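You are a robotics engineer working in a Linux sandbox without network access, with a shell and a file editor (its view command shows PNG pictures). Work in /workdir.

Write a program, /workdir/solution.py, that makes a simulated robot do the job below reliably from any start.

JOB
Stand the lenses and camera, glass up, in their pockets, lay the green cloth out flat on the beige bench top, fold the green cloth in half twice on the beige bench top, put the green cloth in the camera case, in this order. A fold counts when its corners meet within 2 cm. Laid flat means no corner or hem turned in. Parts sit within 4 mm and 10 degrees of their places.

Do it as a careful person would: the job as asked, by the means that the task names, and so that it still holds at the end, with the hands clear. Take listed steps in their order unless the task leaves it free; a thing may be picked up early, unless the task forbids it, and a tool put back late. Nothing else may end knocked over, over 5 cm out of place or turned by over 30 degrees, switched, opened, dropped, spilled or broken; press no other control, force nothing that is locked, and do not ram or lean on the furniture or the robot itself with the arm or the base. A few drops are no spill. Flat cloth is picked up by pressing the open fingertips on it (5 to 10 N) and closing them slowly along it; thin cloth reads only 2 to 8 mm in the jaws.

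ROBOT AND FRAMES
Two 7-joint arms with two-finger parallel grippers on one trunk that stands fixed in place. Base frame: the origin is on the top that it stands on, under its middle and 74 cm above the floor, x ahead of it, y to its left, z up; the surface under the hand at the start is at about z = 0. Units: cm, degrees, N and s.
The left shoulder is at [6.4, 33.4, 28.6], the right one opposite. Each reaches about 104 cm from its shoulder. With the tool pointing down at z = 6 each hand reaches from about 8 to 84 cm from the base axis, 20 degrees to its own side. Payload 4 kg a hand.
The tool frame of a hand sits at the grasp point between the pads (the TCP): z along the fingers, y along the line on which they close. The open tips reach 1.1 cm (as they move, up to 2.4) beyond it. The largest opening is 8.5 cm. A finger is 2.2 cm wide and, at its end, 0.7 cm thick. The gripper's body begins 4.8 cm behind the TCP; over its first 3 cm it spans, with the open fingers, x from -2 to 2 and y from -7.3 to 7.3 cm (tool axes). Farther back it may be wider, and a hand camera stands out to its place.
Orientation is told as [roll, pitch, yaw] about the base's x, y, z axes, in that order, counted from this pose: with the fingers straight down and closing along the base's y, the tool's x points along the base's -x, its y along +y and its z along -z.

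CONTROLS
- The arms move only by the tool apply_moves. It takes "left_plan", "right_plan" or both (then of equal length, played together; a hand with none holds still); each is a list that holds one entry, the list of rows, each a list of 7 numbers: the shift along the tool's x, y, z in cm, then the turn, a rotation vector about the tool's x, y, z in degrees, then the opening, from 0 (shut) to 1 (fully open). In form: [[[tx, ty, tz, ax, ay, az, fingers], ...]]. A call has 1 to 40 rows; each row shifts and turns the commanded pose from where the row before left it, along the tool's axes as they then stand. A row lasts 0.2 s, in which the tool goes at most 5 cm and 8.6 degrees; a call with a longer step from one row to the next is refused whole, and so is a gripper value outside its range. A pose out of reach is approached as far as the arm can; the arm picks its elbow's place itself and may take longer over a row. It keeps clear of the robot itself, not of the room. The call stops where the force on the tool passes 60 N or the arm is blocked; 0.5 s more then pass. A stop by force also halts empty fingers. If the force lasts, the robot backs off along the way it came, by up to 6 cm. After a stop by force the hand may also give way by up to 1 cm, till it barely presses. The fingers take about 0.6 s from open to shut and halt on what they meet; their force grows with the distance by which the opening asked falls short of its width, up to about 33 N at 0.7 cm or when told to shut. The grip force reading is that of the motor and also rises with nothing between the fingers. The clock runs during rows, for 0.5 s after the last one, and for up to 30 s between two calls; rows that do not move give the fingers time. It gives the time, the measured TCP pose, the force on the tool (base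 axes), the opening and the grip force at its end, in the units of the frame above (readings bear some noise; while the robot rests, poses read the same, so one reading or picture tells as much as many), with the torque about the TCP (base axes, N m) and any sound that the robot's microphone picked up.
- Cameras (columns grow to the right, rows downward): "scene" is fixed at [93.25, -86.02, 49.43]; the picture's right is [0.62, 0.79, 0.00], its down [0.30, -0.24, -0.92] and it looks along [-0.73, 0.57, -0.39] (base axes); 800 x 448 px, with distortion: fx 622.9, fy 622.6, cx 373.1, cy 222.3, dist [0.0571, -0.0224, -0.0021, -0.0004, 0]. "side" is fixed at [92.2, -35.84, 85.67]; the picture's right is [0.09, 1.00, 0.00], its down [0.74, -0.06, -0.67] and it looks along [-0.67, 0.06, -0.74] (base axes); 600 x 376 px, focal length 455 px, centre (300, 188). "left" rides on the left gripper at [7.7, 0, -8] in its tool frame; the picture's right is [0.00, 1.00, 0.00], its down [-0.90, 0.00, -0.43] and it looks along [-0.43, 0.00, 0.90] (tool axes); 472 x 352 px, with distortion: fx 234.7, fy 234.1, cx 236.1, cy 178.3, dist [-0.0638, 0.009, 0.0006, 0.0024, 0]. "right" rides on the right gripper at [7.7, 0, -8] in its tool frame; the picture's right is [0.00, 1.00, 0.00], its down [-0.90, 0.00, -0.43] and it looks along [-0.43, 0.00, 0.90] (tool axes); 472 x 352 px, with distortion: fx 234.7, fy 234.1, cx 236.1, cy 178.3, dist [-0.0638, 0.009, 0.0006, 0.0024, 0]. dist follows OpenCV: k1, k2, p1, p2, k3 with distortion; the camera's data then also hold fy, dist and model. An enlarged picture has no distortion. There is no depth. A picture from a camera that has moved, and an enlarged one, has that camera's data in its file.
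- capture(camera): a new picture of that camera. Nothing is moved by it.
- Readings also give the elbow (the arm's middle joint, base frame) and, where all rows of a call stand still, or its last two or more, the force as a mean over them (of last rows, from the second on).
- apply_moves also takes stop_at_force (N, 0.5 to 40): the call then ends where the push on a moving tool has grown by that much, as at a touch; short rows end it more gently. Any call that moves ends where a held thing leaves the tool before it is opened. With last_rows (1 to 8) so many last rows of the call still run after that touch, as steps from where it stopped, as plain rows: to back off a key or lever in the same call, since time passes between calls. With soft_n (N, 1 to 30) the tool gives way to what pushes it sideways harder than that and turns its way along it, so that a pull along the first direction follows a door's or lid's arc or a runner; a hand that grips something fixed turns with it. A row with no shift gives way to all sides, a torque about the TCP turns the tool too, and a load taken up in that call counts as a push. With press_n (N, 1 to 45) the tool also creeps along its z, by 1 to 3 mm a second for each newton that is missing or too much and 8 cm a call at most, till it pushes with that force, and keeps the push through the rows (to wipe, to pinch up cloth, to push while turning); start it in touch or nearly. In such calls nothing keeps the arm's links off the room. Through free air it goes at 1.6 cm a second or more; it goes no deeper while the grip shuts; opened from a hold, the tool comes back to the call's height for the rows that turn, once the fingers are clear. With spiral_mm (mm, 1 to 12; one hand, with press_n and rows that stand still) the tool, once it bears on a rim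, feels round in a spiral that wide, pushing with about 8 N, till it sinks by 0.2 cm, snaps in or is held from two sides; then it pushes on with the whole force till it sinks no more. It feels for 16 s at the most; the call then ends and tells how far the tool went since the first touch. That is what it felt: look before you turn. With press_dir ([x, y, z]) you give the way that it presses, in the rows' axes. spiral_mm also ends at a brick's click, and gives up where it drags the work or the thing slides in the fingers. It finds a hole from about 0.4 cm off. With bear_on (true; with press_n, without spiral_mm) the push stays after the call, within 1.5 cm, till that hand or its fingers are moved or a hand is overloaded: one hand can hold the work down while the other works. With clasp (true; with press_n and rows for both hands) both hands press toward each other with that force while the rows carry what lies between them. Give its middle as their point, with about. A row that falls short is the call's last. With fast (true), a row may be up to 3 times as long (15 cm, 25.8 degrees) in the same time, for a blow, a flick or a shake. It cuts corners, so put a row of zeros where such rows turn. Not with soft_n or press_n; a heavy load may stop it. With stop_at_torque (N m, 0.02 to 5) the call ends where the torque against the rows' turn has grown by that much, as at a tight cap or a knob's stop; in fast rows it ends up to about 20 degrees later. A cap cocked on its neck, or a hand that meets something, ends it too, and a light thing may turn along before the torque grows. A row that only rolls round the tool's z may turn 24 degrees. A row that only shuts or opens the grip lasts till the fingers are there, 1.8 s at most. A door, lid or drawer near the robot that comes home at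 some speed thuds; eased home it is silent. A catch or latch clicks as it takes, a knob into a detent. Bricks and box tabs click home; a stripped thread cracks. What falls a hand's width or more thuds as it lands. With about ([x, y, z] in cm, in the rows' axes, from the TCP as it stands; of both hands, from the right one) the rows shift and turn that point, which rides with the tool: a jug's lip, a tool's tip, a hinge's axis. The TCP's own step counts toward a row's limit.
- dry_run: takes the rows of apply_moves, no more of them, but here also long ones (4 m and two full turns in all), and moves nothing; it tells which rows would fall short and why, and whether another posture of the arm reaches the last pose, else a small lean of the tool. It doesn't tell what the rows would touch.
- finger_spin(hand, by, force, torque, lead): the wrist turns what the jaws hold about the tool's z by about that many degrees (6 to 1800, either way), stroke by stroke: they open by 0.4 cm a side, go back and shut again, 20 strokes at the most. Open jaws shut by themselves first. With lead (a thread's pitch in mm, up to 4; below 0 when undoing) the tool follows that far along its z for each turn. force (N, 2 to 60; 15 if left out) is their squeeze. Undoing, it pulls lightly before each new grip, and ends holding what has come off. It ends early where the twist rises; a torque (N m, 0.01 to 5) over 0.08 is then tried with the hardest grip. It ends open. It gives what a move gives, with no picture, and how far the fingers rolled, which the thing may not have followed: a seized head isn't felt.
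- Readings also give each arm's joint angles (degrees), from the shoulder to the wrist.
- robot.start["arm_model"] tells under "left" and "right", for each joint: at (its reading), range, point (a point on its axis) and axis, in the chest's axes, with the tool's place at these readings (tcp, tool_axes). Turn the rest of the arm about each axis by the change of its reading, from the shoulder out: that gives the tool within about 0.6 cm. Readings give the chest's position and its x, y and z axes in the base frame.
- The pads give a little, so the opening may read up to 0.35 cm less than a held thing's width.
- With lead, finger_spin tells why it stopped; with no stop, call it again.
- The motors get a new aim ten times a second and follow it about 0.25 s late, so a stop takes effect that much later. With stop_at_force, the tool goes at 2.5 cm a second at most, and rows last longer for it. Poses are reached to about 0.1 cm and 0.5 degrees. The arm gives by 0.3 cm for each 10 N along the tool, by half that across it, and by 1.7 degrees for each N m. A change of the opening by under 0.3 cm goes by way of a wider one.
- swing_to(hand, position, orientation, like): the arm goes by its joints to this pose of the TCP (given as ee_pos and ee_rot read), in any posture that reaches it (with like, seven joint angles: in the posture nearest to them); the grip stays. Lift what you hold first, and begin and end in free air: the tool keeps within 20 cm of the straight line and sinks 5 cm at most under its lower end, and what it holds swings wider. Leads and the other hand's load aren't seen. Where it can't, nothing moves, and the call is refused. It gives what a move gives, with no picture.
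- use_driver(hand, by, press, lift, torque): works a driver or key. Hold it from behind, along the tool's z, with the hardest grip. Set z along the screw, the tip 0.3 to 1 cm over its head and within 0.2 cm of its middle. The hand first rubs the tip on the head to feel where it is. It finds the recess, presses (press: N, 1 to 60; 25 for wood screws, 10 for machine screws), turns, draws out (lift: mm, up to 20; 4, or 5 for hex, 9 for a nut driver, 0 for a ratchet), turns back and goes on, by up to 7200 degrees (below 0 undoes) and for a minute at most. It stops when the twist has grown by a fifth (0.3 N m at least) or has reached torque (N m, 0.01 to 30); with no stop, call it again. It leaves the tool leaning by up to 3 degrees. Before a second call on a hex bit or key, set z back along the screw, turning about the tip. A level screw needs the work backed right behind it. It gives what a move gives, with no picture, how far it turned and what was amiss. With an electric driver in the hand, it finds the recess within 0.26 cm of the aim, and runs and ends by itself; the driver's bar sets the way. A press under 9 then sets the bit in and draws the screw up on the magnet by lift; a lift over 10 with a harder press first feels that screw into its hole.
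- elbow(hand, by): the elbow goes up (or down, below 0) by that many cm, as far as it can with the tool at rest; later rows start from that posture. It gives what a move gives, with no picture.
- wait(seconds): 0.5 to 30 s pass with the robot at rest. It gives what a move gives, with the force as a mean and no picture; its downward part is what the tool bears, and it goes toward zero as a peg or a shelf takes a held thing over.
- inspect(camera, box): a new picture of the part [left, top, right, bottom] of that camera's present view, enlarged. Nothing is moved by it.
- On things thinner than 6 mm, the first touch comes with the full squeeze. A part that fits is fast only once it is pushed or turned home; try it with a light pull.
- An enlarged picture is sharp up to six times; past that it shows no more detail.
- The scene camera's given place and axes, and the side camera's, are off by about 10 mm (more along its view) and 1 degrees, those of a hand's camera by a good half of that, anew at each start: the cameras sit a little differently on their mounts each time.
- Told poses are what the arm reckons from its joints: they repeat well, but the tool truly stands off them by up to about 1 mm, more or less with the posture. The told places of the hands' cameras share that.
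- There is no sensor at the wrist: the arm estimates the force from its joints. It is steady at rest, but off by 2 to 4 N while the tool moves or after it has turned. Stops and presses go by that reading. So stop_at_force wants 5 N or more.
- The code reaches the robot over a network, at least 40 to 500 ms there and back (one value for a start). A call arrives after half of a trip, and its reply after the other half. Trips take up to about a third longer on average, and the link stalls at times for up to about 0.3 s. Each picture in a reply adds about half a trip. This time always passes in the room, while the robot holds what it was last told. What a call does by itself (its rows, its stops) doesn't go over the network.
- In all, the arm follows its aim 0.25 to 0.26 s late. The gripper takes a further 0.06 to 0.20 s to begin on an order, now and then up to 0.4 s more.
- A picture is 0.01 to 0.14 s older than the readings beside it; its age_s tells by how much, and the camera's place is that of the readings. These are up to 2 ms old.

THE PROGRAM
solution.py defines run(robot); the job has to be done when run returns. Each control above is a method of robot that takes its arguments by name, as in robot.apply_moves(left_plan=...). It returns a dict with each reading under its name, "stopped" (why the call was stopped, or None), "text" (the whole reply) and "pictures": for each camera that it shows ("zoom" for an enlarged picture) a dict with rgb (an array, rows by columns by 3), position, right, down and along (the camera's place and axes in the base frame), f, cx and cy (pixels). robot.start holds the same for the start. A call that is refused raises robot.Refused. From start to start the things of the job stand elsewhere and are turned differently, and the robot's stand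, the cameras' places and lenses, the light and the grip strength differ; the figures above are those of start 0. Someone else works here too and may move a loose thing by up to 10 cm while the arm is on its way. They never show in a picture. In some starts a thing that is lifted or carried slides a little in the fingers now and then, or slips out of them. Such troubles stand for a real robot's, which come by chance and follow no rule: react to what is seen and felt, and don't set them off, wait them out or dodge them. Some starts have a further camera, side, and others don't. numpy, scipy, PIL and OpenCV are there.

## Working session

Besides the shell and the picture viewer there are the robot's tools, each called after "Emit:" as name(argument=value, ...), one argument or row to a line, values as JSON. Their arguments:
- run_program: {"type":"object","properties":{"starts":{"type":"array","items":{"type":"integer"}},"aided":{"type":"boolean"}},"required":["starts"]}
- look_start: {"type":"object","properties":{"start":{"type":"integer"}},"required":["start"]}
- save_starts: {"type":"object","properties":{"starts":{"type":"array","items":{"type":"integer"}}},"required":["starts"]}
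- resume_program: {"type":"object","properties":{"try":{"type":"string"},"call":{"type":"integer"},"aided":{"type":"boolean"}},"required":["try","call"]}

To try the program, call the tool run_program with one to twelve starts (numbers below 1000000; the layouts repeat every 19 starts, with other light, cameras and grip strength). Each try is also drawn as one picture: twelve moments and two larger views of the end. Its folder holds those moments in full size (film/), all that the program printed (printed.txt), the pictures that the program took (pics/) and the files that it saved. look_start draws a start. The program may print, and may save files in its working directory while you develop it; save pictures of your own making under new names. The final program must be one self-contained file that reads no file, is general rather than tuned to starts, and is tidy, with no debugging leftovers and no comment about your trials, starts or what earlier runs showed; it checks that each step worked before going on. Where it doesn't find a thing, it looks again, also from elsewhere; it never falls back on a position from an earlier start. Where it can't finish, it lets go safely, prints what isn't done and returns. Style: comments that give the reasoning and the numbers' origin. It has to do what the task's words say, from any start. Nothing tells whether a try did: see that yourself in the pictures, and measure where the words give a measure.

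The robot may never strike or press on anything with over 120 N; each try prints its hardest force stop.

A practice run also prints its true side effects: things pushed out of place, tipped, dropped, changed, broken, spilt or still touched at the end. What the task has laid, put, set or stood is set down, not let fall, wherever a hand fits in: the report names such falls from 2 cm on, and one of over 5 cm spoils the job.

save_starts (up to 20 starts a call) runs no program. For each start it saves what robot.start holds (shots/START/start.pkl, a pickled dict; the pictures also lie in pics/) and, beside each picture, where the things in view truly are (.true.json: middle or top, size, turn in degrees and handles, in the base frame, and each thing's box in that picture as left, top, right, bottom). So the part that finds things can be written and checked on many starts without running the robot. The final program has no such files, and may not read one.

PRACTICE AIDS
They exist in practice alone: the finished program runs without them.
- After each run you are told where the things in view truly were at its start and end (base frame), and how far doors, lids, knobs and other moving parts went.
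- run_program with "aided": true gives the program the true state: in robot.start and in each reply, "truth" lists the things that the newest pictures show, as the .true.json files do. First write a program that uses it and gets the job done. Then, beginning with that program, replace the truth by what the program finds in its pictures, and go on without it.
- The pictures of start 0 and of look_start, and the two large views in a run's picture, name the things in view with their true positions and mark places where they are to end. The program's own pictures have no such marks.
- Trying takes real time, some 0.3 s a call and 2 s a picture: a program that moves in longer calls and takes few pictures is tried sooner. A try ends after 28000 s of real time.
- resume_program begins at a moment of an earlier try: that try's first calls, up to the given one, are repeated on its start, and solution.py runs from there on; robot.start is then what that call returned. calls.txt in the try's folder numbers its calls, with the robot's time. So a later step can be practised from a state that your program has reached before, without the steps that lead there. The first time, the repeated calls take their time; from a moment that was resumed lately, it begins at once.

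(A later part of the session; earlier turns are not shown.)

```bash
cd /workdir; grep -vE "^   (#|view)" runs/026_start177/log.txt | cut -c1-150 | awk '/held thing/{p=1} p' | head -60; grep -B6 -m1 "held thing" runs/026_start177/log.txt | cut -c1-170
```

```text
Looking again: stopped in row 18 (left hand): the held thing left the tool; the commanded pose is now the measured one
case [36.44 -8.98 -0.05] 1.0
found {'gold lens': (array([33.2 , 14.8 ,  1.16]), 90), 'black lens': (array([51.46, 14.63,  1.67]), 89)}
found {'gold lens': (array([33.2 , 14.8 ,  1.16]), 90), 'black lens': (array([51.46, 14.63,  1.67]), 89), 'blue camera': (array([55.39,  5.83,  1.99])
found {'gold lens': (array([33.2 , 14.8 ,  1.16]), 90), 'black lens': (array([51.46, 14.63,  1.67]), 89), 'blue camera': (array([55.39,  5.83,  1.99])
found {'gold lens': (array([33.2 , 14.8 ,  1.16]), 90), 'black lens': (array([51.46, 14.63,  1.67]), 89), 'blue camera': (array([55.39,  5.83,  1.99])
found {'gold lens': (array([33.2 , 14.8 ,  1.16]), 90), 'black lens': (array([51.46, 14.63,  1.67]), 89), 'blue camera': (array([55.39,  5.83,  1.99])
found {'gold lens': (array([33.2 , 14.8 ,  1.16]), 90), 'black lens': (array([51.46, 14.63,  1.67]), 89), 'blue camera': (array([55.39,  5.83,  1.99])
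shift blue camera left 4.051918247883404 0 6.4 [24.84 -0.57  3.7 ]
close [55.52  5.89  2.14] [0.13 0.06 0.14] 0.85915620267612 0.9532710280373832
case near [36.42 -8.98 -0.18] 1.0
held [24.83 -0.56  6.88] [-0. -0.  0.] 0.3862911593708803 0.9761904761904762
short 0.1496680942987716
case [36.47 -8.98 -0.1 ] 1.0
pocket blue camera [-0.03  0.02  0.  ] 1.1161535010097785 0.967032967032967
found {'gold lens': (array([33.2 , 14.8 ,  1.16]), 90), 'black lens': (array([51.46, 14.63,  1.67]), 89), 'blue camera': (array([24.85, -0.53,  3.7 ])
found {'gold lens': (array([33.2 , 14.8 ,  1.16]), 90), 'black lens': (array([51.46, 14.63,  1.67]), 89), 'blue camera': (array([24.85, -0.53,  3.7 ])
found {'gold lens': (array([33.2 , 14.8 ,  1.16]), 90), 'black lens': (array([51.46, 14.63,  1.67]), 89), 'blue camera': (array([24.85, -0.53,  3.7 ])
found {'gold lens': (array([33.2 , 14.8 ,  1.16]), 90), 'black lens': (array([51.46, 14.63,  1.67]), 89), 'blue camera': (array([24.85, -0.53,  3.7 ])
found {'gold lens': (array([33.2 , 14.8 ,  1.16]), 90), 'black lens': (array([51.46, 14.63,  1.67]), 89), 'blue camera': (array([24.85, -0.53,  3.7 ])
found {'gold lens': (array([33.2 , 14.8 ,  1.16]), 90), 'black lens': (array([51.46, 14.63,  1.67]), 89), 'blue camera': (array([24.85, -0.53,  3.7 ])
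shift black lens left 10.763406590039159 50 5.1 [45.47 -8.99  4.  ]
close [51.47 14.88  1.46] [ 0.01  0.25 -0.21] 90.28472744544884 0.9893617021276596
held [45.54 -9.    5.42] [ 0.   -0.01  0.02] 0.19998071533562922 0.9836065573770492
short 0.14649132790936026
found {'gold lens': (array([33.2 , 14.8 ,  1.16]), 90), 'blue camera': (array([24.85, -0.53,  3.7 ]), 1), 'black lens': (array([45.47, -8.99,  4.  ]),
found {'gold lens': (array([33.2 , 14.8 ,  1.16]), 90), 'blue camera': (array([24.85, -0.53,  3.7 ]), 1), 'black lens': (array([45.47, -8.99,  4.  ]),
found {'gold lens': (array([33.2 , 14.8 ,  1.16]), 90), 'blue camera': (array([24.85, -0.53,  3.7 ]), 1), 'black lens': (array([45.47, -8.99,  4.  ]),
found {'gold lens': (array([33.2 , 14.8 ,  1.16]), 90), 'blue camera': (array([24.85, -0.53,  3.7 ]), 1), 'black lens': (array([45.47, -8.99,  4.  ]),
found {'gold lens': (array([33.2 , 14.8 ,  1.16]), 90), 'blue camera': (array([24.85, -0.53,  3.7 ]), 1), 'black lens': (array([45.47, -8.99,  4.  ]),
found {'gold lens': (array([33.2 , 14.8 ,  1.16]), 90), 'blue camera': (array([24.85, -0.53,  3.7 ]), 1), 'black lens': (array([45.47, -8.99,  4.  ]),
shift black lens left 3.7926022627199236 0 5.1 [ 24.87 -11.76   4.4 ]
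close [45.58 -9.1   4.04] [ 0.11 -0.11  0.04] 0.21600122155101115 0.9895833333333334
case near [36.51 -8.98 -0.11] 0.9917355371900827
held [ 24.91 -11.83   7.5 ] [-0.    0.01  0.07] 0.7939544037312604 0.9864864864864865
short 0.15041855889807376
case [36.47 -8.94 -0.08] 1.0
pocket black lens [-0.05 -0.07  0.  ] 0.25181226436099075 0.9295774647887324
pocket blue camera [-0.04  0.02  0.  ] 1.2643794512871416 0.956989247311828
found {'gold lens': (array([33.2 , 14.8 ,  1.16]), 90), 'blue camera': (array([24.84, -0.5 ,  3.7 ]), 1), 'black lens': (array([ 24.81, -11.79,   4.4 
found {'gold lens': (array([33.2 , 14.8 ,  1.16]), 90), 'blue camera': (array([24.84, -0.5 ,  3.7 ]), 1), 'black lens': (array([ 24.81, -11.79,   4.4 
found {'gold lens': (array([33.2 , 14.8 ,  1.16]), 90), 'blue camera': (array([24.84, -0.5 ,  3.7 ]), 1), 'black lens': (array([ 24.81, -11.79,   4.4 
found {'gold lens': (array([33.2 , 14.8 ,  1.16]), 90), 'blue camera': (array([24.84, -0.5 ,  3.7 ]), 1), 'black lens': (array([ 24.81, -11.79,   4.4 
found {'gold lens': (array([33.2 , 14.8 ,  1.16]), 90), 'blue camera': (array([24.84, -0.5 ,  3.7 ]), 1), 'black lens': (array([ 24.81, -11.79,   4.4 
found {'gold lens': (array([33.2 , 14.8 ,  1.16]), 90), 'blue camera': (array([24.84, -0.5 ,  3.7 ]), 1), 'black lens': (array([ 24.81, -11.79,   4.4 
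shift gold lens right 11.21964962507312 62 4.5 [36.51 18.06  2.1 ]
close [33.26 14.77  1.13] [ 0.06 -0.03 -0.03] 90.20149019054938 0.9795918367346939
held [36.52 18.05  3.42] [0.01 0.01 0.02] 0.5261598167347535 0.9848484848484849
short 0.12021253603556703
found {'blue camera': (array([24.84, -0.5 ,  3.7 ]), 1), 'black lens': (array([ 24.81, -11.79,   4.4 ]), 0), 'gold lens': (array([36.51, 18.06,  2.1 ]
found {'blue camera': (array([24.84, -0.5 ,  3.7 ]), 1), 'black lens': (array([ 24.81, -11.79,   4.4 ]), 0), 'gold lens': (array([36.51, 18.06,  2.1 ]
found {'blue camera': (array([24.84, -0.5 ,  3.7 ]), 1), 'black lens': (array([ 24.81, -11.79,   4.4 ]), 0), 'gold lens': (array([36.51, 18.06,  2.1 ]
found {'blue camera': (array([24.84, -0.5 ,  3.7 ]), 1), 'black lens': (array([ 24.81, -11.79,   4.4 ]), 0), 'gold lens': (array([36.51, 18.06,  2.1 ]
found {'blue camera': (array([24.84, -0.5 ,  3.7 ]), 1), 'black lens': (array([ 24.81, -11.79,   4.4 ]), 0), 'gold lens': (array([36.51, 18.06,  2.1 ]
found {'blue camera': (array([24.84, -0.5 ,  3.7 ]), 1), 'black lens': (array([ 24.81, -11.79,   4.4 ]), 0), 'gold lens': (array([36.51, 18.06,  2.1 ]
shift gold lens right 4.672170509492006 0 4.5 [24.87 -6.12  3.8 ]
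close [36.64 18.22  2.11] [0.13 0.16 0.01] 0.2723156479139617 0.9791666666666666
case near [36.53 -9.02 -0.06] 1.0
held [24.97 -6.13  6.73] [ 0.02  0.02 -0.17] 0.2962453272007118 0.8676470588235294
short 0.08938245114852439
shift silver lens left 5.0852866840656095 0 5.800000000000001 [ 24.84 -17.33   3.6 ]
   #32 98s/210 apply l [44.51 14.37  7.38] F[-1.  1.  2.] w5.83 g0 el[25. 17. 63.] j24 
   view 17 left #33
close [44.61 14.45  2.04] [0.09 0.02 0.13] 0.2619988193224775 0.9166666666666666
   #34 101s/216 apply l [44.61 14.46  4.32] F[ 1. -0.  0.] w5.83 g0 el[27. 17. 61.] j21 
   #35 103s/219 apply l [44.58 14.47  4.34] F[ 1. -0.  1.] w3.60 g22 el[27. 16. 61.] j21 
   #36 108s/228 apply l [33.91 -2.8   9.07] F[ 2. -0. -0.] w2.45 g0 el[22. 15. 63.] j-4 stopped in row 18 (left hand): the held thing left the tool; the commanded pose is
```

```bash
cd /workdir; wc -l src/*.py; cat src/a_rig.py
```

```text
   436 src/a_rig.py
   210 src/b_case.py
   259 src/c_parts.py
   135 src/d_clothsee.py
   200 src/e_scene.py
   258 src/f_stow.py
   206 src/g_pinch.py
   398 src/h_cloth.py
    25 src/i_main.py
  2127 total
import collections
import contextlib
import functools
import itertools

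import cv2
import numpy as np
from scipy import ndimage
from scipy.spatial.transform import Rotation

HANDS = ("left", "right")
SIDE = {"left": 1.0, "right": -1.0}
OTHER = {"left": "right", "right": "left"}
UP = np.array([0.0, 0.0, 1.0])
DOWN = np.diag([-1.0, 1.0, -1.0])  # the tool's axes at roll = pitch = yaw = 0


class Trouble(Exception):
    """A step did not work; whoever catches it looks again and retries."""


def attempt(step, times=2):
    """Runs a step, and again if it meets trouble. Tells whether it got through."""
    for _ in range(times):
        try:
            step()
            return True
        except Trouble as trouble:
            print(f"Trouble: {trouble}.")
    return False


# ---------------------------------------------------------------- geometry

def unit(v):
    v = np.asarray(v, float)
    return v / np.maximum(np.linalg.norm(v, axis=-1, keepdims=True), 1e-9)


def length(v):
    return np.linalg.norm(v, axis=-1)


def at_height(p, z):
    return np.array([p[0], p[1], z], float)


def heading(degrees):
    return np.array([np.cos(np.radians(degrees)), np.sin(np.radians(degrees)), 0.0])


def bearing(v):
    return float(np.degrees(np.arctan2(v[1], v[0])))


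def wrap(degrees):
    return (degrees + 180.0) % 360.0 - 180.0


def turn(axis, degrees):
    return cv2.Rodrigues(unit(axis) * np.radians(degrees))[0]


def turn_between(a, b):
    """Rotation vector (degrees, in a's axes) that takes the axes a to the axes b."""
    return Rotation.from_matrix(a.T @ b).as_rotvec(degrees=True)


def tool_axes(yaw, lean=0.0, toward=0.0):
    """Fingers down at that yaw, then leant so that they point toward a bearing."""
    return turn(heading(toward - 90), lean) @ turn(UP, yaw) @ DOWN


def lean_and_yaw(axes):
    """Undoes tool_axes: the lean as a rotation vector, and the yaw, in degrees."""
    lean = unit(np.cross(-UP, axes[:, 2])) * np.degrees(np.arccos(np.clip(-axes[2, 2], -1, 1)))
    return lean, bearing(-(turn(lean, -length(lean)) @ axes)[:, 0])


# ---------------------------------------------------------------- the arms

# From arm_model: shoulder to elbow, elbow to wrist, wrist to TCP.
UPPER_ARM, FOREARM, WRIST = 42.1, 31.4, 30.95


def shoulder(hand):
    return np.array([6.0, 33.0 * SIDE[hand], 28.6])


def posture(hand, p, axes):
    """Joint angles for a tool pose with the elbow straight up, or None if out of reach."""
    d = p - WRIST * axes[:, 2] - shoulder(hand)
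    cos_elbow = (d @ d - UPPER_ARM ** 2 - FOREARM ** 2) / (2 * UPPER_ARM * FOREARM)
    if abs(cos_elbow) > 1:
        return None
    elbow = np.arccos(cos_elbow)
    swing = np.arctan2(d[1], d[0])
    lift = np.arctan2(np.hypot(d[0], d[1]), d[2]) - np.arctan2(
        FOREARM * np.sin(elbow), UPPER_ARM + FOREARM * cos_elbow)
    ca, sa, cb, sb = np.cos(swing), np.sin(swing), np.cos(lift + elbow), np.sin(lift + elbow)
    m = np.array([[ca * cb, sa * cb, -sb], [-sa, ca, 0], [ca * sb, sa * sb, cb]]) @ axes
    s = SIDE[hand]
    return np.degrees([-s * swing, lift, 0.0, elbow, s * np.arctan2(m[1, 2], m[0, 2]),
                       np.arccos(np.clip(m[2, 2], -1, 1)), s * np.arctan2(-m[2, 1], m[2, 0])])


def easy_yaw(hand, p):
    """The yaw that leaves the last joint in the middle of its range."""
    return bearing(np.asarray(p, float) - shoulder(hand)) + 180.0


def strain(hand, p, axes, bent_back=False):
    """Under 1 the pose is comfortable. Beyond, a joint nears its end, and the arm answers
    that by throwing its elbow out, as far as the walls behind and beside the bench. The wrist is
    bent_back if the tool got there by tipping outward in the arm's own plane."""
    q = posture(hand, p, axes)
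    if q is None:
        return 9.0
    if bent_back:
        q[4:] = 0, 61, 0  # as good as mid-range
    # Two arms' radii and the camera on the wrist want 19 cm from the other arm's column.
    gap = min(length((at - shoulder(OTHER[hand]))[:2]) for at in (p - WRIST * axes[:, 2],
                                                                  p - WRIST / 2 * axes[:, 2]))
    return max(abs(q[0]) / 95, (45 - q[1]) / 50, abs(q[3] - 80) / 58, abs(q[4]) / 110,
               abs(q[5] - 61) / 49, abs(q[6]) / 122, 1 + (19 - gap) / 20)


def unwound(hand, p, axes):
    """lean_and_yaw, with the yaw counted on from the one that is easiest on the last joint."""
    lean, yaw = lean_and_yaw(axes)
    middle = easy_yaw(hand, p - WRIST * axes[:, 2])
    return lean, middle + wrap(yaw - middle)


def between(hand, start, end, shares):
    """Poses on the straight way between two, turning the way round the last joint allows."""
    leans, yaws = zip(unwound(hand, *start[:2]), unwound(hand, *end[:2]))
    poses = []
    for share in shares:
        lean = leans[0] + share * (leans[1] - leans[0])
        yaw = yaws[0] + share * (yaws[1] - yaws[0])
        poses.append((start[0] + share * (end[0] - start[0]),
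                      turn(lean, length(lean)) @ turn(UP, yaw) @ DOWN))
    return poses


def tip_reach(opening):
    """How far the tips stand beyond the TCP: they swing on 5.7 cm links, from 1.1 to 2.4 cm."""
    return np.sqrt(5.7 ** 2 - (opening / 2 - 0.55) ** 2) - 3.27


def easy_pose(hand, tip, wanted, toward=None):
    """The pose with the shut fingertips at tip, leant from the wanted axes as little as
    comfortable reach allows: toward that bearing or back, else in the arm's own plane."""
    if toward is None:
        toward = bearing(tip - shoulder(hand))
    best = None
    for lean in np.arange(-55, 56, 2.5):
        axes = turn(heading(toward - 90), lean) @ wanted
        p = tip - tip_reach(0) * axes[:, 2]
        cost = max(strain(hand, p, axes), 0.92) + abs(lean) / 400
        if best is None or cost < best[0]:
            best = cost, p, axes
    return best[1:]


@functools.lru_cache(None)
def hand_skin(opening):
    """Points on the pads, the fingers' backs and the balls of hand_balls, in the tool's axes."""
    middles, radii = hand_balls(np.zeros(3), np.eye(3), opening)
    spokes = unit(np.array(list(np.ndindex(3, 3, 3))) - 1)
    fingers = [(x * wide, s * (opening / 2 + out), tip_reach(opening) - back - more)
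               for wide, out, back in ((1.1, 0, 0), (1.1, 0.75, 0), (0.8, 1.5, 0.8))
               for x in (-1, 0, 1) for s in (-1, 1) for more in (0, 1.5, 3)]
    return np.vstack([fingers, *(middles[:, None] + radii[:, None, None] * spokes)])


def hand_balls(p, axes, opening):
    """Middles and radii of balls that cover the hand behind its pads: links, knuckles, camera,
    the two boxes on the wrist, the body and the wrist joint."""
    balls = np.array([ball for s in (-1, 1) for ball in (
        (0, s * (opening / 2 + 1.3), tip_reach(opening) - 5.4, 1.9), (0, s * 5.2, -7.0, 2.1),
        (6.5, s * 3.0, -15.0, 2.3))] + [
        (8.2, 0, -9.3, 2.3), (-4.8, 0, -11.0, 2.2), (0, 0, -10.0, 4.0), (0, 0, -16.0, 4.3),
        (0, 0, -23.0, 4.5), (0, 0, -WRIST, 6.0)])
    return p + balls[:, :3] @ axes.T, balls[:, 3]


def arm_balls(hand, p, axes, opening):
    """hand_balls and more of them along the arm. The robot keeps its links' axes 11 cm apart."""
    middles, radii = hand_balls(p, axes, opening)
    q = posture(hand, p, axes)
    if q is None:
        return middles, radii
    elbow = shoulder(hand) + UPPER_ARM * turn(heading(90 - SIDE[hand] * q[0]), q[1]) @ UP
    links = np.vstack([np.linspace(shoulder(hand), elbow, 10), np.linspace(elbow, middles[-1], 7)])
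    return np.vstack([middles, links]), np.r_[radii, np.full(len(links), 5.5)]


def clearance(balls, others):
    return (length(balls[0][:, None] - others[0]) - balls[1][:, None] - others[1]).min()


# ---------------------------------------------------------------- pictures

# A hand camera's place, and its right, down and along as columns, in the tool's axes.
CAMERA_PLACE = np.array([7.7, 0.0, -8.0])
CAMERA_AXES = turn([0, 1, 0], -25.45) @ turn(UP, 90)


class View:
    """A hand camera's picture. mount is that camera's error (shift in cm, turn in degrees, both
    in its own axes); all its views share the array, so calibrating corrects the older ones too."""

    def __init__(self, picture, mount, tool, opening):
        self.tool, self.opening = tool, opening
        self.rgb = np.ascontiguousarray(picture["rgb"])
        # For ratios of brightness; the 12 drowns the grain in the dark.
        self.smooth = cv2.GaussianBlur(self.rgb.astype(np.float32), (0, 0), 0.7) + 12
        self.mount = mount
        # Counted from the told pose of the tool, so that its error cancels when the tool goes there.
        self.told_eye = tool[0] + tool[1] @ CAMERA_PLACE
        self.told_axes = tool[1] @ CAMERA_AXES
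        self.focal = np.array([picture["f"], picture.get("fy", picture["f"])], float)
        self.centre = np.array([picture["cx"], picture["cy"]]) - 0.5  # to count from a pixel's middle
        self.dist = np.array(picture.get("dist", np.zeros(5)), float)
        self.size = np.array(self.rgb.shape[1::-1])

    @property
    def eye(self):
        return self.told_eye + self.told_axes @ self.mount[:3]

    @property
    def axes(self):
        return self.told_axes @ turn(self.mount[3:], length(self.mount[3:]))

    def pixels(self, points):
        local = (np.asarray(points, float) - self.eye) @ self.axes
        xy = local[..., :2] / np.maximum(local[..., 2:], 1e-3)
        if self.dist.any():
            k1, k2, p1, p2, _ = self.dist
            x, y = xy[..., 0], xy[..., 1]
            r = np.minimum(x * x + y * y, 2.5)  # the polynomial folds back outside the picture
            gain = 1 + k1 * r + k2 * r * r
            xy = np.stack([x * gain + 2 * p1 * x * y + p2 * (r + 2 * x * x),
                           y * gain + 2 * p2 * x * y + p1 * (r + 2 * y * y)], axis=-1)
        return xy * self.focal + self.centre

    def rays(self, pixels):
        xy = (np.asarray(pixels, float).reshape(-1, 1, 2) - self.centre) / self.focal
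        xy = cv2.undistortPoints(xy, np.eye(3), self.dist).reshape(-1, 2)
        return unit(np.c_[xy, np.ones(len(xy))] @ self.axes.T)

    def on_plane(self, pixels, z):
        rays = self.rays(pixels)
        return self.eye + rays * ((z - self.eye[2]) / rays[:, 2:])

    def inside(self, pixels):
        return np.all((pixels >= 0) & (pixels <= self.size - 1), axis=-1)

    def bench_colour(self):
        """The colour of the pale things in the picture, mostly bench; it tells the colour cast."""
        total = self.smooth.sum(axis=2)
        pale = (np.ptp(self.smooth, axis=2) < 0.085 * total) & (total > np.percentile(total, 60))
        return np.median(self.smooth[pale], axis=0) if pale.sum() > 500 else np.full(3, total.mean() / 2.5)

    def cover(self, bodies):
        """A mask of the pixels that these convex bodies, each given by points, cover."""
        mask = np.zeros(self.rgb.shape[:2], np.uint8)
        for points in bodies:
            hull = cv2.convexHull(np.clip(self.pixels(points), -2e4, 2e4).round().astype(np.int32))
            cv2.fillConvexPoly(mask, hull, 1)
        return mask

    def fingers(self):
        """A mask of the hand's own pads and links, with 0.1 cm to spare."""
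        p, axes = self.tool
        gap, tip = self.opening / 2, tip_reach(self.opening) - 0.28  # as the pads show in pictures
        return self.cover(p + box_points(middle, half) @ axes.T for s in (-1, 1) for middle, half in (
            ((0, s * (gap + 0.4), tip - 1.9), (1.2, 0.5, 2.0)),
            ((0, s * (gap + 1.1), tip - 2.6), (0.9, 0.6, 2.2)),
            ((0, s * (gap + 1.6), tip - 6.2), (2.0, 1.8, 2.4))))

    def pad_outline(self):
        """Points and tangents on the three edges of each pad that stand against the background."""
        p, axes = self.tool
        gap, tip = self.opening / 2, tip_reach(self.opening) - 0.28
        edges = np.array([[(1.1, gap + 0.55, tip), (1.1, gap + 0.15, tip)],
                          [(0.55, gap - 0.04, tip), (-0.65, gap - 0.04, tip)],
                          [(-1.1, gap + 0.03, tip - 0.9), (-1.1, gap + 0.03, tip - 3.0)]])
        points = [np.linspace(a, b, 10) for s in (-1, 1) for a, b in edges * (1, s, 1)]
        tangents = [-s * unit(b - a) for s in (-1, 1) for a, b in edges * (1, s, 1)]
        return p + np.vstack(points) @ axes.T, np.repeat(tangents, 10, axis=0) @ axes.T


# ---------------------------------------------------------------- the robot

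FULL_OPENING = 8.5
ROW_SECONDS = 0.2


class Rig:
    """Moves in the base frame and pictures, on top of the robot's own calls."""

    def __init__(self, robot):
        self.robot = robot
        self.state = dict(robot.start)
        self.opening = {hand: min(self.width(hand), FULL_OPENING) for hand in HANDS}
        self.mount = {hand: np.zeros(6) for hand in HANDS}
        self.first_view = {hand: View(robot.start["pictures"][hand], self.mount[hand],
                                      self.pose(hand), self.width(hand)) for hand in HANDS}

    def call(self, name, **arguments):
        try:
            reply = getattr(self.robot, name)(**arguments)
        except self.robot.Refused as refusal:
            raise Trouble(f"{name} was refused: {refusal}") from None
        self.state.update(reply)
        return reply

    def pose(self, hand):
        told = Rotation.from_euler("xyz", self.state[hand + "_ee_rot"], degrees=True)
        return np.array(self.state[hand + "_ee_pos"], float), told.as_matrix() @ DOWN

    def width(self, hand):
        return float(self.state[hand + "_width"])

    def squeeze(self, hand):
        return float(self.state[hand + "_gripper_force"])

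    def force(self, hand):
        return np.array(self.state[hand + "_force"], float)

    def move(self, paths, speed=20.0, rest=0, **options):
        """Takes each hand named in paths through its list of (position, axes) or (position, axes,
        opening in cm), the hands in step, at up to speed cm/s. Tells why it stopped, or None."""
        now = {hand: (*self.pose(hand), self.opening[hand]) for hand in paths}
        rows = {hand: [] for hand in paths}
        for goals in zip(*paths.values()):
            goals = {hand: (*goal, now[hand][2])[:3] for hand, goal in zip(paths, goals)}
            count = 1
            for hand, goal in goals.items():
                way = between(hand, now[hand], goal, np.linspace(0, 1, 5))
                degrees = 4 * max(length(turn_between(a[1], b[1])) for a, b in zip(way, way[1:]))
                count = max(count, degrees / 8.0,  # a row may turn 8.6 degrees
                            length(goal[0] - now[hand][0]) / (speed * ROW_SECONDS),
                            abs(goal[2] - now[hand][2]) / (speed * ROW_SECONDS))
            count = int(np.ceil(count))
            shares = np.arange(1, count + 1) / count
            for hand, goal in goals.items():
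                p, axes, opening = now[hand]
                for share, (next_p, next_axes) in zip(shares, between(hand, now[hand], goal, shares)):
                    fingers = np.clip((opening + share * (goal[2] - opening)) / FULL_OPENING, 0, 1)
                    row = [*(axes.T @ (next_p - p)), *turn_between(axes, next_axes), fingers]
                    rows[hand].append([float(value) for value in row])
                    p, axes = next_p, next_axes
                now[hand] = goal
        for hand in paths:
            rows[hand] += [[0.0] * 6 + rows[hand][-1][6:]] * rest
            self.opening[hand] = now[hand][2]
        for first in range(0, len(rows[hand]), 40):
            plans = {hand + "_plan": [rows[hand][first:first + 40]] for hand in paths}
            stopped = self.call("apply_moves", **plans, **options)["stopped"]
            if stopped:
                return stopped
        return None

    def glide(self, paths, **options):
        """A move on which nothing should be met or lost."""
        stopped = self.move(paths, **options)
        if stopped:
            raise Trouble(stopped)
        for hand, path in paths.items():  # the robot holds an arm back from the other without a word
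            p, axes = self.pose(hand)
            if length(p - path[-1][0]) > 1.0 or length(turn_between(axes, path[-1][1])) > 5:
                raise Trouble(f"the {hand} hand fell short of its aim")

    def swing(self, hand, p, axes):
        angles = Rotation.from_matrix(axes @ DOWN).as_euler("xyz", degrees=True)
        self.call("swing_to", hand=hand, position=p.tolist(), orientation=angles.tolist(),
                  like=posture(hand, p, axes).tolist())

    def raise_elbow(self, hand):
        """Rows let the elbow drift sideways, toward the walls; this puts it back on top."""
        p, axes = self.pose(hand)
        q = posture(hand, p, axes)
        if q is None:
            return
        # Each time the elbow passes over the shoulder, the first and third joints wind up against
        # each other, till one is at its end. An empty hand in free air unwinds them.
        if abs(self.state[hand + "_joint angles"][2]) > 70 and self.opening[hand] == FULL_OPENING and p[2] > 19:
            attempt(lambda: self.swing(hand, p, axes), 1)
        sag = shoulder(hand)[2] + UPPER_ARM * np.cos(np.radians(q[1])) - self.state[hand + "_elbow"][2]
        if sag > 1.0:
            self.call("elbow", hand=hand, by=float(sag + 1.0))

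    def look(self, hand, points=None):
        """A picture from that hand: the whole, or enlarged on these points."""
        p, axes = self.pose(hand)
        if points is None:
            picture = self.call("capture", camera=hand)["pictures"][hand]
        else:
            # The camera rides on the tool, so its first picture tells where a point of the
            # tool's frame shows.
            first = self.first_view[hand]
            pixels = first.pixels((np.asarray(points) - p) @ axes @ first.tool[1].T + first.tool[0])
            half = np.clip((np.ptp(pixels, axis=0) / first.size).max(), 1 / 6, 1) * first.size / 2
            middle = np.clip((pixels.min(axis=0) + pixels.max(axis=0)) / 2, half, first.size - half)
            box = [int(round(v)) for v in (*(middle - half), *(middle + half))]
            picture = self.call("inspect", camera=hand, box=box)["pictures"]["zoom"]
        return View(picture, self.mount[hand], (p, axes), self.width(hand))


def viewpoint(hand, target, distance, slant=0.0, toward=0.0, twist=0.0):
    """A comfortable tool pose whose camera sees target from that distance, as nearly as may be
    along a line slanted toward a bearing and with the last joint twisted that far."""
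    best = None
    wanted = tool_axes(0, slant, toward)[:, 2]
    outward = heading(bearing(target - shoulder(hand)))
    for give in np.linspace(-0.9, 0.9, 13):
        sight = unit(wanted + give * outward)
        for less in (1.0, 0.7, 0.4, 0.0):
            axes = tool_axes(easy_yaw(hand, target - (distance + 20) * sight) + less * twist,
                             np.degrees(np.arccos(-sight[2])), bearing(sight))
            # The part of the picture above the fingers has its middle 18 degrees off the tool's z.
            axes = axes @ turn([0, 1, 0], 18)
            p = target - distance * sight - axes @ CAMERA_PLACE
            cost = 20 * max(strain(hand, p, axes) - 0.95, 0) + abs(give) + 0.5 * (1 - less)
            if best is None or cost < best[0]:
                best = cost, p, axes
    return best[1:]


def box_points(middle, half):
    signs = np.array([[x, y, z] for x in (-1, 1) for y in (-1, 1) for z in (-1, 1)])
    return np.asarray(middle) + signs * half
```

```bash
cd /workdir; cat src/g_pinch.py
```

```text
# ---------------------------------------------------------------- holding the cloth

# The fingers come down opening cm apart on a line with the bearing way, and meet at spot. At an
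# edge the outer one is lower by drop, to reach the bench beside the cloth. route lists the places
# that they are to be carried through, each with the turn (degrees) that they have made by then.
Pinch = collections.namedtuple("Pinch", "spot way opening at_edge drop route")
HOVER = 5.0
# What the shut fingers read: up to 0.03 cm on nothing, up to 0.13 on a fringe that would slip out,
# 0.15 to 0.33 on two to four layers, and over 0.5 if the cloth is wedged across them.
SOMETHING, FIRM, WEDGED = 0.04, 0.135, 0.45


def edge_pinch(place, inward, bite, route=(), drop=0.13):
    """One finger holds the cloth down, bite cm inside its edge; the other sweeps the edge up to it."""
    return Pinch(place + bite * heading(inward), inward, bite + 1.4, True, drop, route)


def ridge_pinch(spot, across, opening):
    """Both fingers stand on the cloth and push up a ridge between them."""
    return Pinch(spot, across, opening, False, 0.0, ())


def clamp_pose(tip, lean, opening):
    """The right hand's pose, pointing down and toward the robot, with the end of the lower pad at tip."""
    axes = tool_axes(90, lean, 180)
    return tip - axes @ (0, -opening / 2, tip_reach(opening)), axes, opening


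class Fingers:
    """Pinches the cloth, carries it and lets it go."""

    def __init__(self, scene):
        self.scene, self.rig = scene, scene.rig

    def tip(self, hand):
        p, axes = self.rig.pose(hand)
        return p + tip_reach(0) * axes[:, 2]

    def holds(self, hand, width=SOMETHING):
        rig = self.rig
        return rig.opening[hand] == 0 and rig.width(hand) > width and rig.squeeze(hand) > 1

    def poses(self, hand, pinch, relief):
        """Costs and poses for touching down, the cheapest first. The tool may only tilt about the
        line on which it closes, so that both fingers touch."""
        way = heading(pinch.way)
        middle = pinch.spot - pinch.at_edge * pinch.opening / 2 * way
        roll = turn(heading(pinch.way - 90), np.degrees(pinch.drop / pinch.opening))
        options = []
        for flip, tilt in itertools.product((90, -90), range(-48, 49, 4)):
            axes = roll @ turn(way, tilt) @ tool_axes(pinch.way + flip)
            p = middle - axes @ (-np.clip(5 * axes[2, 0], -0.7, 0.7), 0, tip_reach(pinch.opening))
            p[2] = self.scene.case.height(middle) - axes[2, 2] * tip_reach(pinch.opening) + 1.1 * abs(axes[2, 0])
            load = max(strain(hand, p + up * UP, axes) for up in (0, HOVER))
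            later = 0
            for place, turned in pinch.route if load < 1.3 else ():
                pose = easy_pose(hand, place, turn(UP, turned) @ axes, pinch.way + turned)
                later = max(later, strain(hand, *pose))
                # A last joint that has to go the long way round would wring the cloth.
                if abs(unwound(hand, *pose)[1] - unwound(hand, p, axes)[1] - turned) > 180:
                    later = 3
            points = posed(hand_skin(round(pinch.opening, 1)), (p, axes))
            blocked = relief.room(points, 0.4) < -0.3 or relief.cramped(points)
            cost = 300 * max(load - 0.97, 0) + 150 * max(later - 0.97, 0) + 2 * load + tilt ** 2 / (20 if pinch.at_edge else 40) + 200 * blocked
            options.append((cost, (p, axes)))
        return sorted(options, key=lambda option: option[0])

    def plan(self, pinches):
        """The cost of these pinches, and poses for them that keep the two hands apart."""
        rig, relief = self.rig, self.scene.relief()
        options = []
        for hand in HANDS:
            if hand in pinches:
                pinch = pinches[hand]
                follow = pinch.at_edge * pinch.opening / 2 * heading(pinch.way)
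                options.append([(cost, (p, axes), arm_balls(hand, p + follow, axes, pinch.opening))
                                for cost, (p, axes) in self.poses(hand, pinch, relief)[:36]])
            else:
                options.append([(0, rig.pose(hand), arm_balls(hand, *rig.pose(hand), rig.width(hand)))])
        cost, left, right = min(((left[0] + right[0] + 20 * max(3 - clearance(left[2], right[2]), 0), left[1], right[1])
                                 for left, right in itertools.product(*options)), key=lambda pair: pair[0])
        return cost, {"left": left, "right": right}

    def approach(self, outline, pinches):
        """Brings each hand named over its pinch; gives the poses, set right by a close look."""
        cost, poses = self.plan(pinches)
        trace("take", pinches, cost, [lean_and_yaw(poses[hand][1]) for hand in pinches])
        if cost > 70 * len(pinches):
            raise Trouble("the cloth can't be reached there")
        for hand in sorted(pinches, reverse=True):
            p, axes = poses[hand]
            self.scene.travel(hand, (p + HOVER * UP, axes), round(pinches[hand].opening, 1), other_stays=True)
            poses[hand] = p + outline.shift_in(self.rig.look(hand), pinches[hand].spot), axes
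        return poses

    def take(self, outline, pinches, tries=4):
        """Pinches the cloth with each hand named. A hand that gets no firm hold tries again."""
        poses = self.approach(outline, pinches)
        for roll in (3, -3, 3, -3)[:tries]:
            self.close(pinches, self.touch_down(pinches, poses))
            pinches = {hand: pinch for hand, pinch in pinches.items() if not self.holds(hand, FIRM)}
            if not pinches:
                return
            for hand, pinch in pinches.items():
                p, axes = poses[hand]
                pinches[hand] = pinch._replace(opening=pinch.opening + 0.7)  # a longer stretch buckles sooner
                if pinch.at_edge:  # by turns harder on the bench and on the cloth
                    poses[hand] = p + 0.35 * heading(pinch.way), turn(heading(pinch.way - 90), roll) @ axes
        self.rig.move({hand: [(*raised(self.rig.pose(hand), up), 4.0) for up in (0, 6)] for hand in pinches})
        raise Trouble("the fingers get no firm hold of the cloth")

    def touch_down(self, pinches, poses):
        """Sets the open fingertips down at these poses. Gives what each hand reads for a push of 8 N."""
        rig = self.rig
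        rig.glide({hand: [(*raised(poses[hand], up), pinch.opening) for up in (0.7 + 1.8 * pinch.at_edge, 0.7)]
                   for hand, pinch in pinches.items()}, speed=10, rest=1)
        pushes = {hand: 8 + float(np.clip(rig.force(hand)[2], -2.5, 5)) for hand in pinches}  # nothing is touched yet
        for hand in pinches:
            rig.move({hand: [rig.pose(hand)]}, rest=5, press_n=pushes[hand], press_dir=(-poses[hand][1][2]).tolist())
        return pushes

    def close(self, pinches, pushes):
        """Shuts the fingers along the bench and lifts them off it; those of both hands at once, since
        the cloth follows the first to close."""
        rig, paths = self.rig, {}
        for hand, pinch in pinches.items():
            p, axes = rig.pose(hand)
            # The tool backs off as the closing tips advance, and at an edge it follows the outer finger.
            paths[hand] = [(p + pinch.at_edge * pinch.opening / 2 * heading(pinch.way)
                            - (tip_reach(0) - tip_reach(pinch.opening)) * axes[:, 2], axes, 0.0)]
        rig.move(paths, speed=3, rest=1, press_n=float(np.mean(list(pushes.values()))),
                 press_dir=unit(-sum(rig.pose(hand)[1][2] for hand in pinches)).tolist())
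        for hand in pinches:
            self.tighten(hand)
        rig.move({hand: [raised(rig.pose(hand), 1.2)] for hand in pinches}, speed=3)
        for hand in pinches:
            trace("pinch", hand, self.rig.width(hand), self.rig.squeeze(hand), self.tip(hand))

    def tighten(self, hand):
        """Only a first touch under 0.6 cm comes with the full squeeze, so a weak grip is made anew."""
        rig = self.rig
        for up in (0.15, 0.25, 0.25):
            if rig.squeeze(hand) < 14 or rig.width(hand) > WEDGED and up < 0.2:
                trace("regrip", rig.width(hand), rig.squeeze(hand))
                rig.move({hand: [(*raised(rig.pose(hand), up), opening) for opening in (rig.width(hand) + 0.4, 0.0)]},
                         rest=1)

    def slide(self, outline, spot, across, shift, turned):
        """Presses the right hand's open fingertips on the cloth, and shifts and turns it on the bench."""
        rig, pinches = self.rig, {"right": ridge_pinch(spot, across, 8.0)}
        push = self.touch_down(pinches, self.approach(outline, pinches))["right"]
        p, axes = rig.pose("right")
        rig.move({"right": [(p + shift, turn(UP, turned) @ axes)]}, speed=6, rest=1, press_n=push,
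                 press_dir=(-axes[2]).tolist())
        rig.move({"right": [raised(rig.pose("right"), 4)]}, speed=10)

    def turn_round(self, middle, goal):
        """Presses the spread cloth at two spots of a diagonal and gives it a quarter turn to the left,
        while its middle goes to goal."""
        rig = self.rig
        ways = {hand: [easy_pose(hand, middle + min(2 * share, 1) * (goal - middle) + 0.4 * UP
                                 + SIDE[hand] * 14 * heading(45 + 90 * share), tool_axes(90 + 90 * share, lean, -90))
                       for share in np.linspace(0, 1, 7)] for hand, lean in (("right", 0), ("left", 20))}
        for hand, way in ways.items():
            self.scene.travel(hand, raised(way[0], HOVER), 0.5, other_stays=True)
        pushes = self.touch_down(dict.fromkeys(ways, ridge_pinch(middle, 0, 0.5)), {hand: way[0] for hand, way in ways.items()})
        rig.move({hand: [raised(pose, rig.pose(hand)[0][2] - way[0][0][2]) for pose in way[1:]] for hand, way in ways.items()},
                 speed=8, rest=1, press_n=float(np.mean(list(pushes.values()))))
        rig.move({hand: [raised(rig.pose(hand), 7)] for hand in HANDS}, speed=10)

    def clamp(self, edge):
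        """Takes the corner that hangs over this point of the bench's edge flat between the right hand's
        pads, with all its layers and without a crease. The lower fingertip goes round under it and
        comes up 0.8 cm before the bench; the tool leans as far as the wrist allows."""
        rig = self.rig
        way = [clamp_pose(edge + (out, 0, up), lean, opening) for out, up, lean, opening in (
            (4.4, 4, 25, 8.5), (4.4, -1.5, 25, 8.5), (3.3, -3.4, 34, 8.5), (0.8, -4.5, 42, 8.5),
            (0.8, 1.1, 37, 8.5), (0.8, 1.1, 35, 5.5), (0.8, 1.1, 33, 2.5), (0.8, 1.1, 30, 0))]
        self.scene.travel("right", way[0][:2])
        rig.glide({"right": way[1:]}, speed=6, rest=1)
        self.tighten("right")
        trace("clamp", "right", rig.width("right"), rig.squeeze("right"), self.tip("right"))
        if not self.holds("right"):
            raise Trouble("the corner isn't in the fingers")

    def carry(self, ways, speed=15, **options):
        """Takes each hand named through its list of steps, each the arguments of easy_pose."""
        self.rig.glide({hand: [easy_pose(hand, np.array(tip, float), *more) for tip, *more in way]
                        for hand, way in ways.items()}, speed=speed, **options)
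        if not all(map(self.holds, ways)):
            raise Trouble("the cloth has slipped out")

    def release(self, onward, opening=4.0, smooth=False):
        """Opens each hand named and takes it on by its vector, which tips the held end over and outward.
        With smooth, the trailing finger goes as far again, low enough to stroke it flat."""
        rig, ways = self.rig, {}
        for hand, shift in onward.items():
            low = posed(hand_skin(0.0), rig.pose(hand))[:, 2].min()
            steps = [(1, low - 0.3), (1.4, 0.2), (2, 0.2), (2, 8)] if smooth else [(1, low + 0.3), (1, low + 6)]
            ways[hand] = []
            for far, z in [(0, low + 0.1)] * 3 + steps:
                pose = easy_pose(hand, at_height(self.tip(hand) + far * shift, z), rig.pose(hand)[1])
                ways[hand].append((*raised(pose, z - posed(hand_skin(opening), pose)[:, 2].min()), opening))
        rig.move(ways, speed=10)
```

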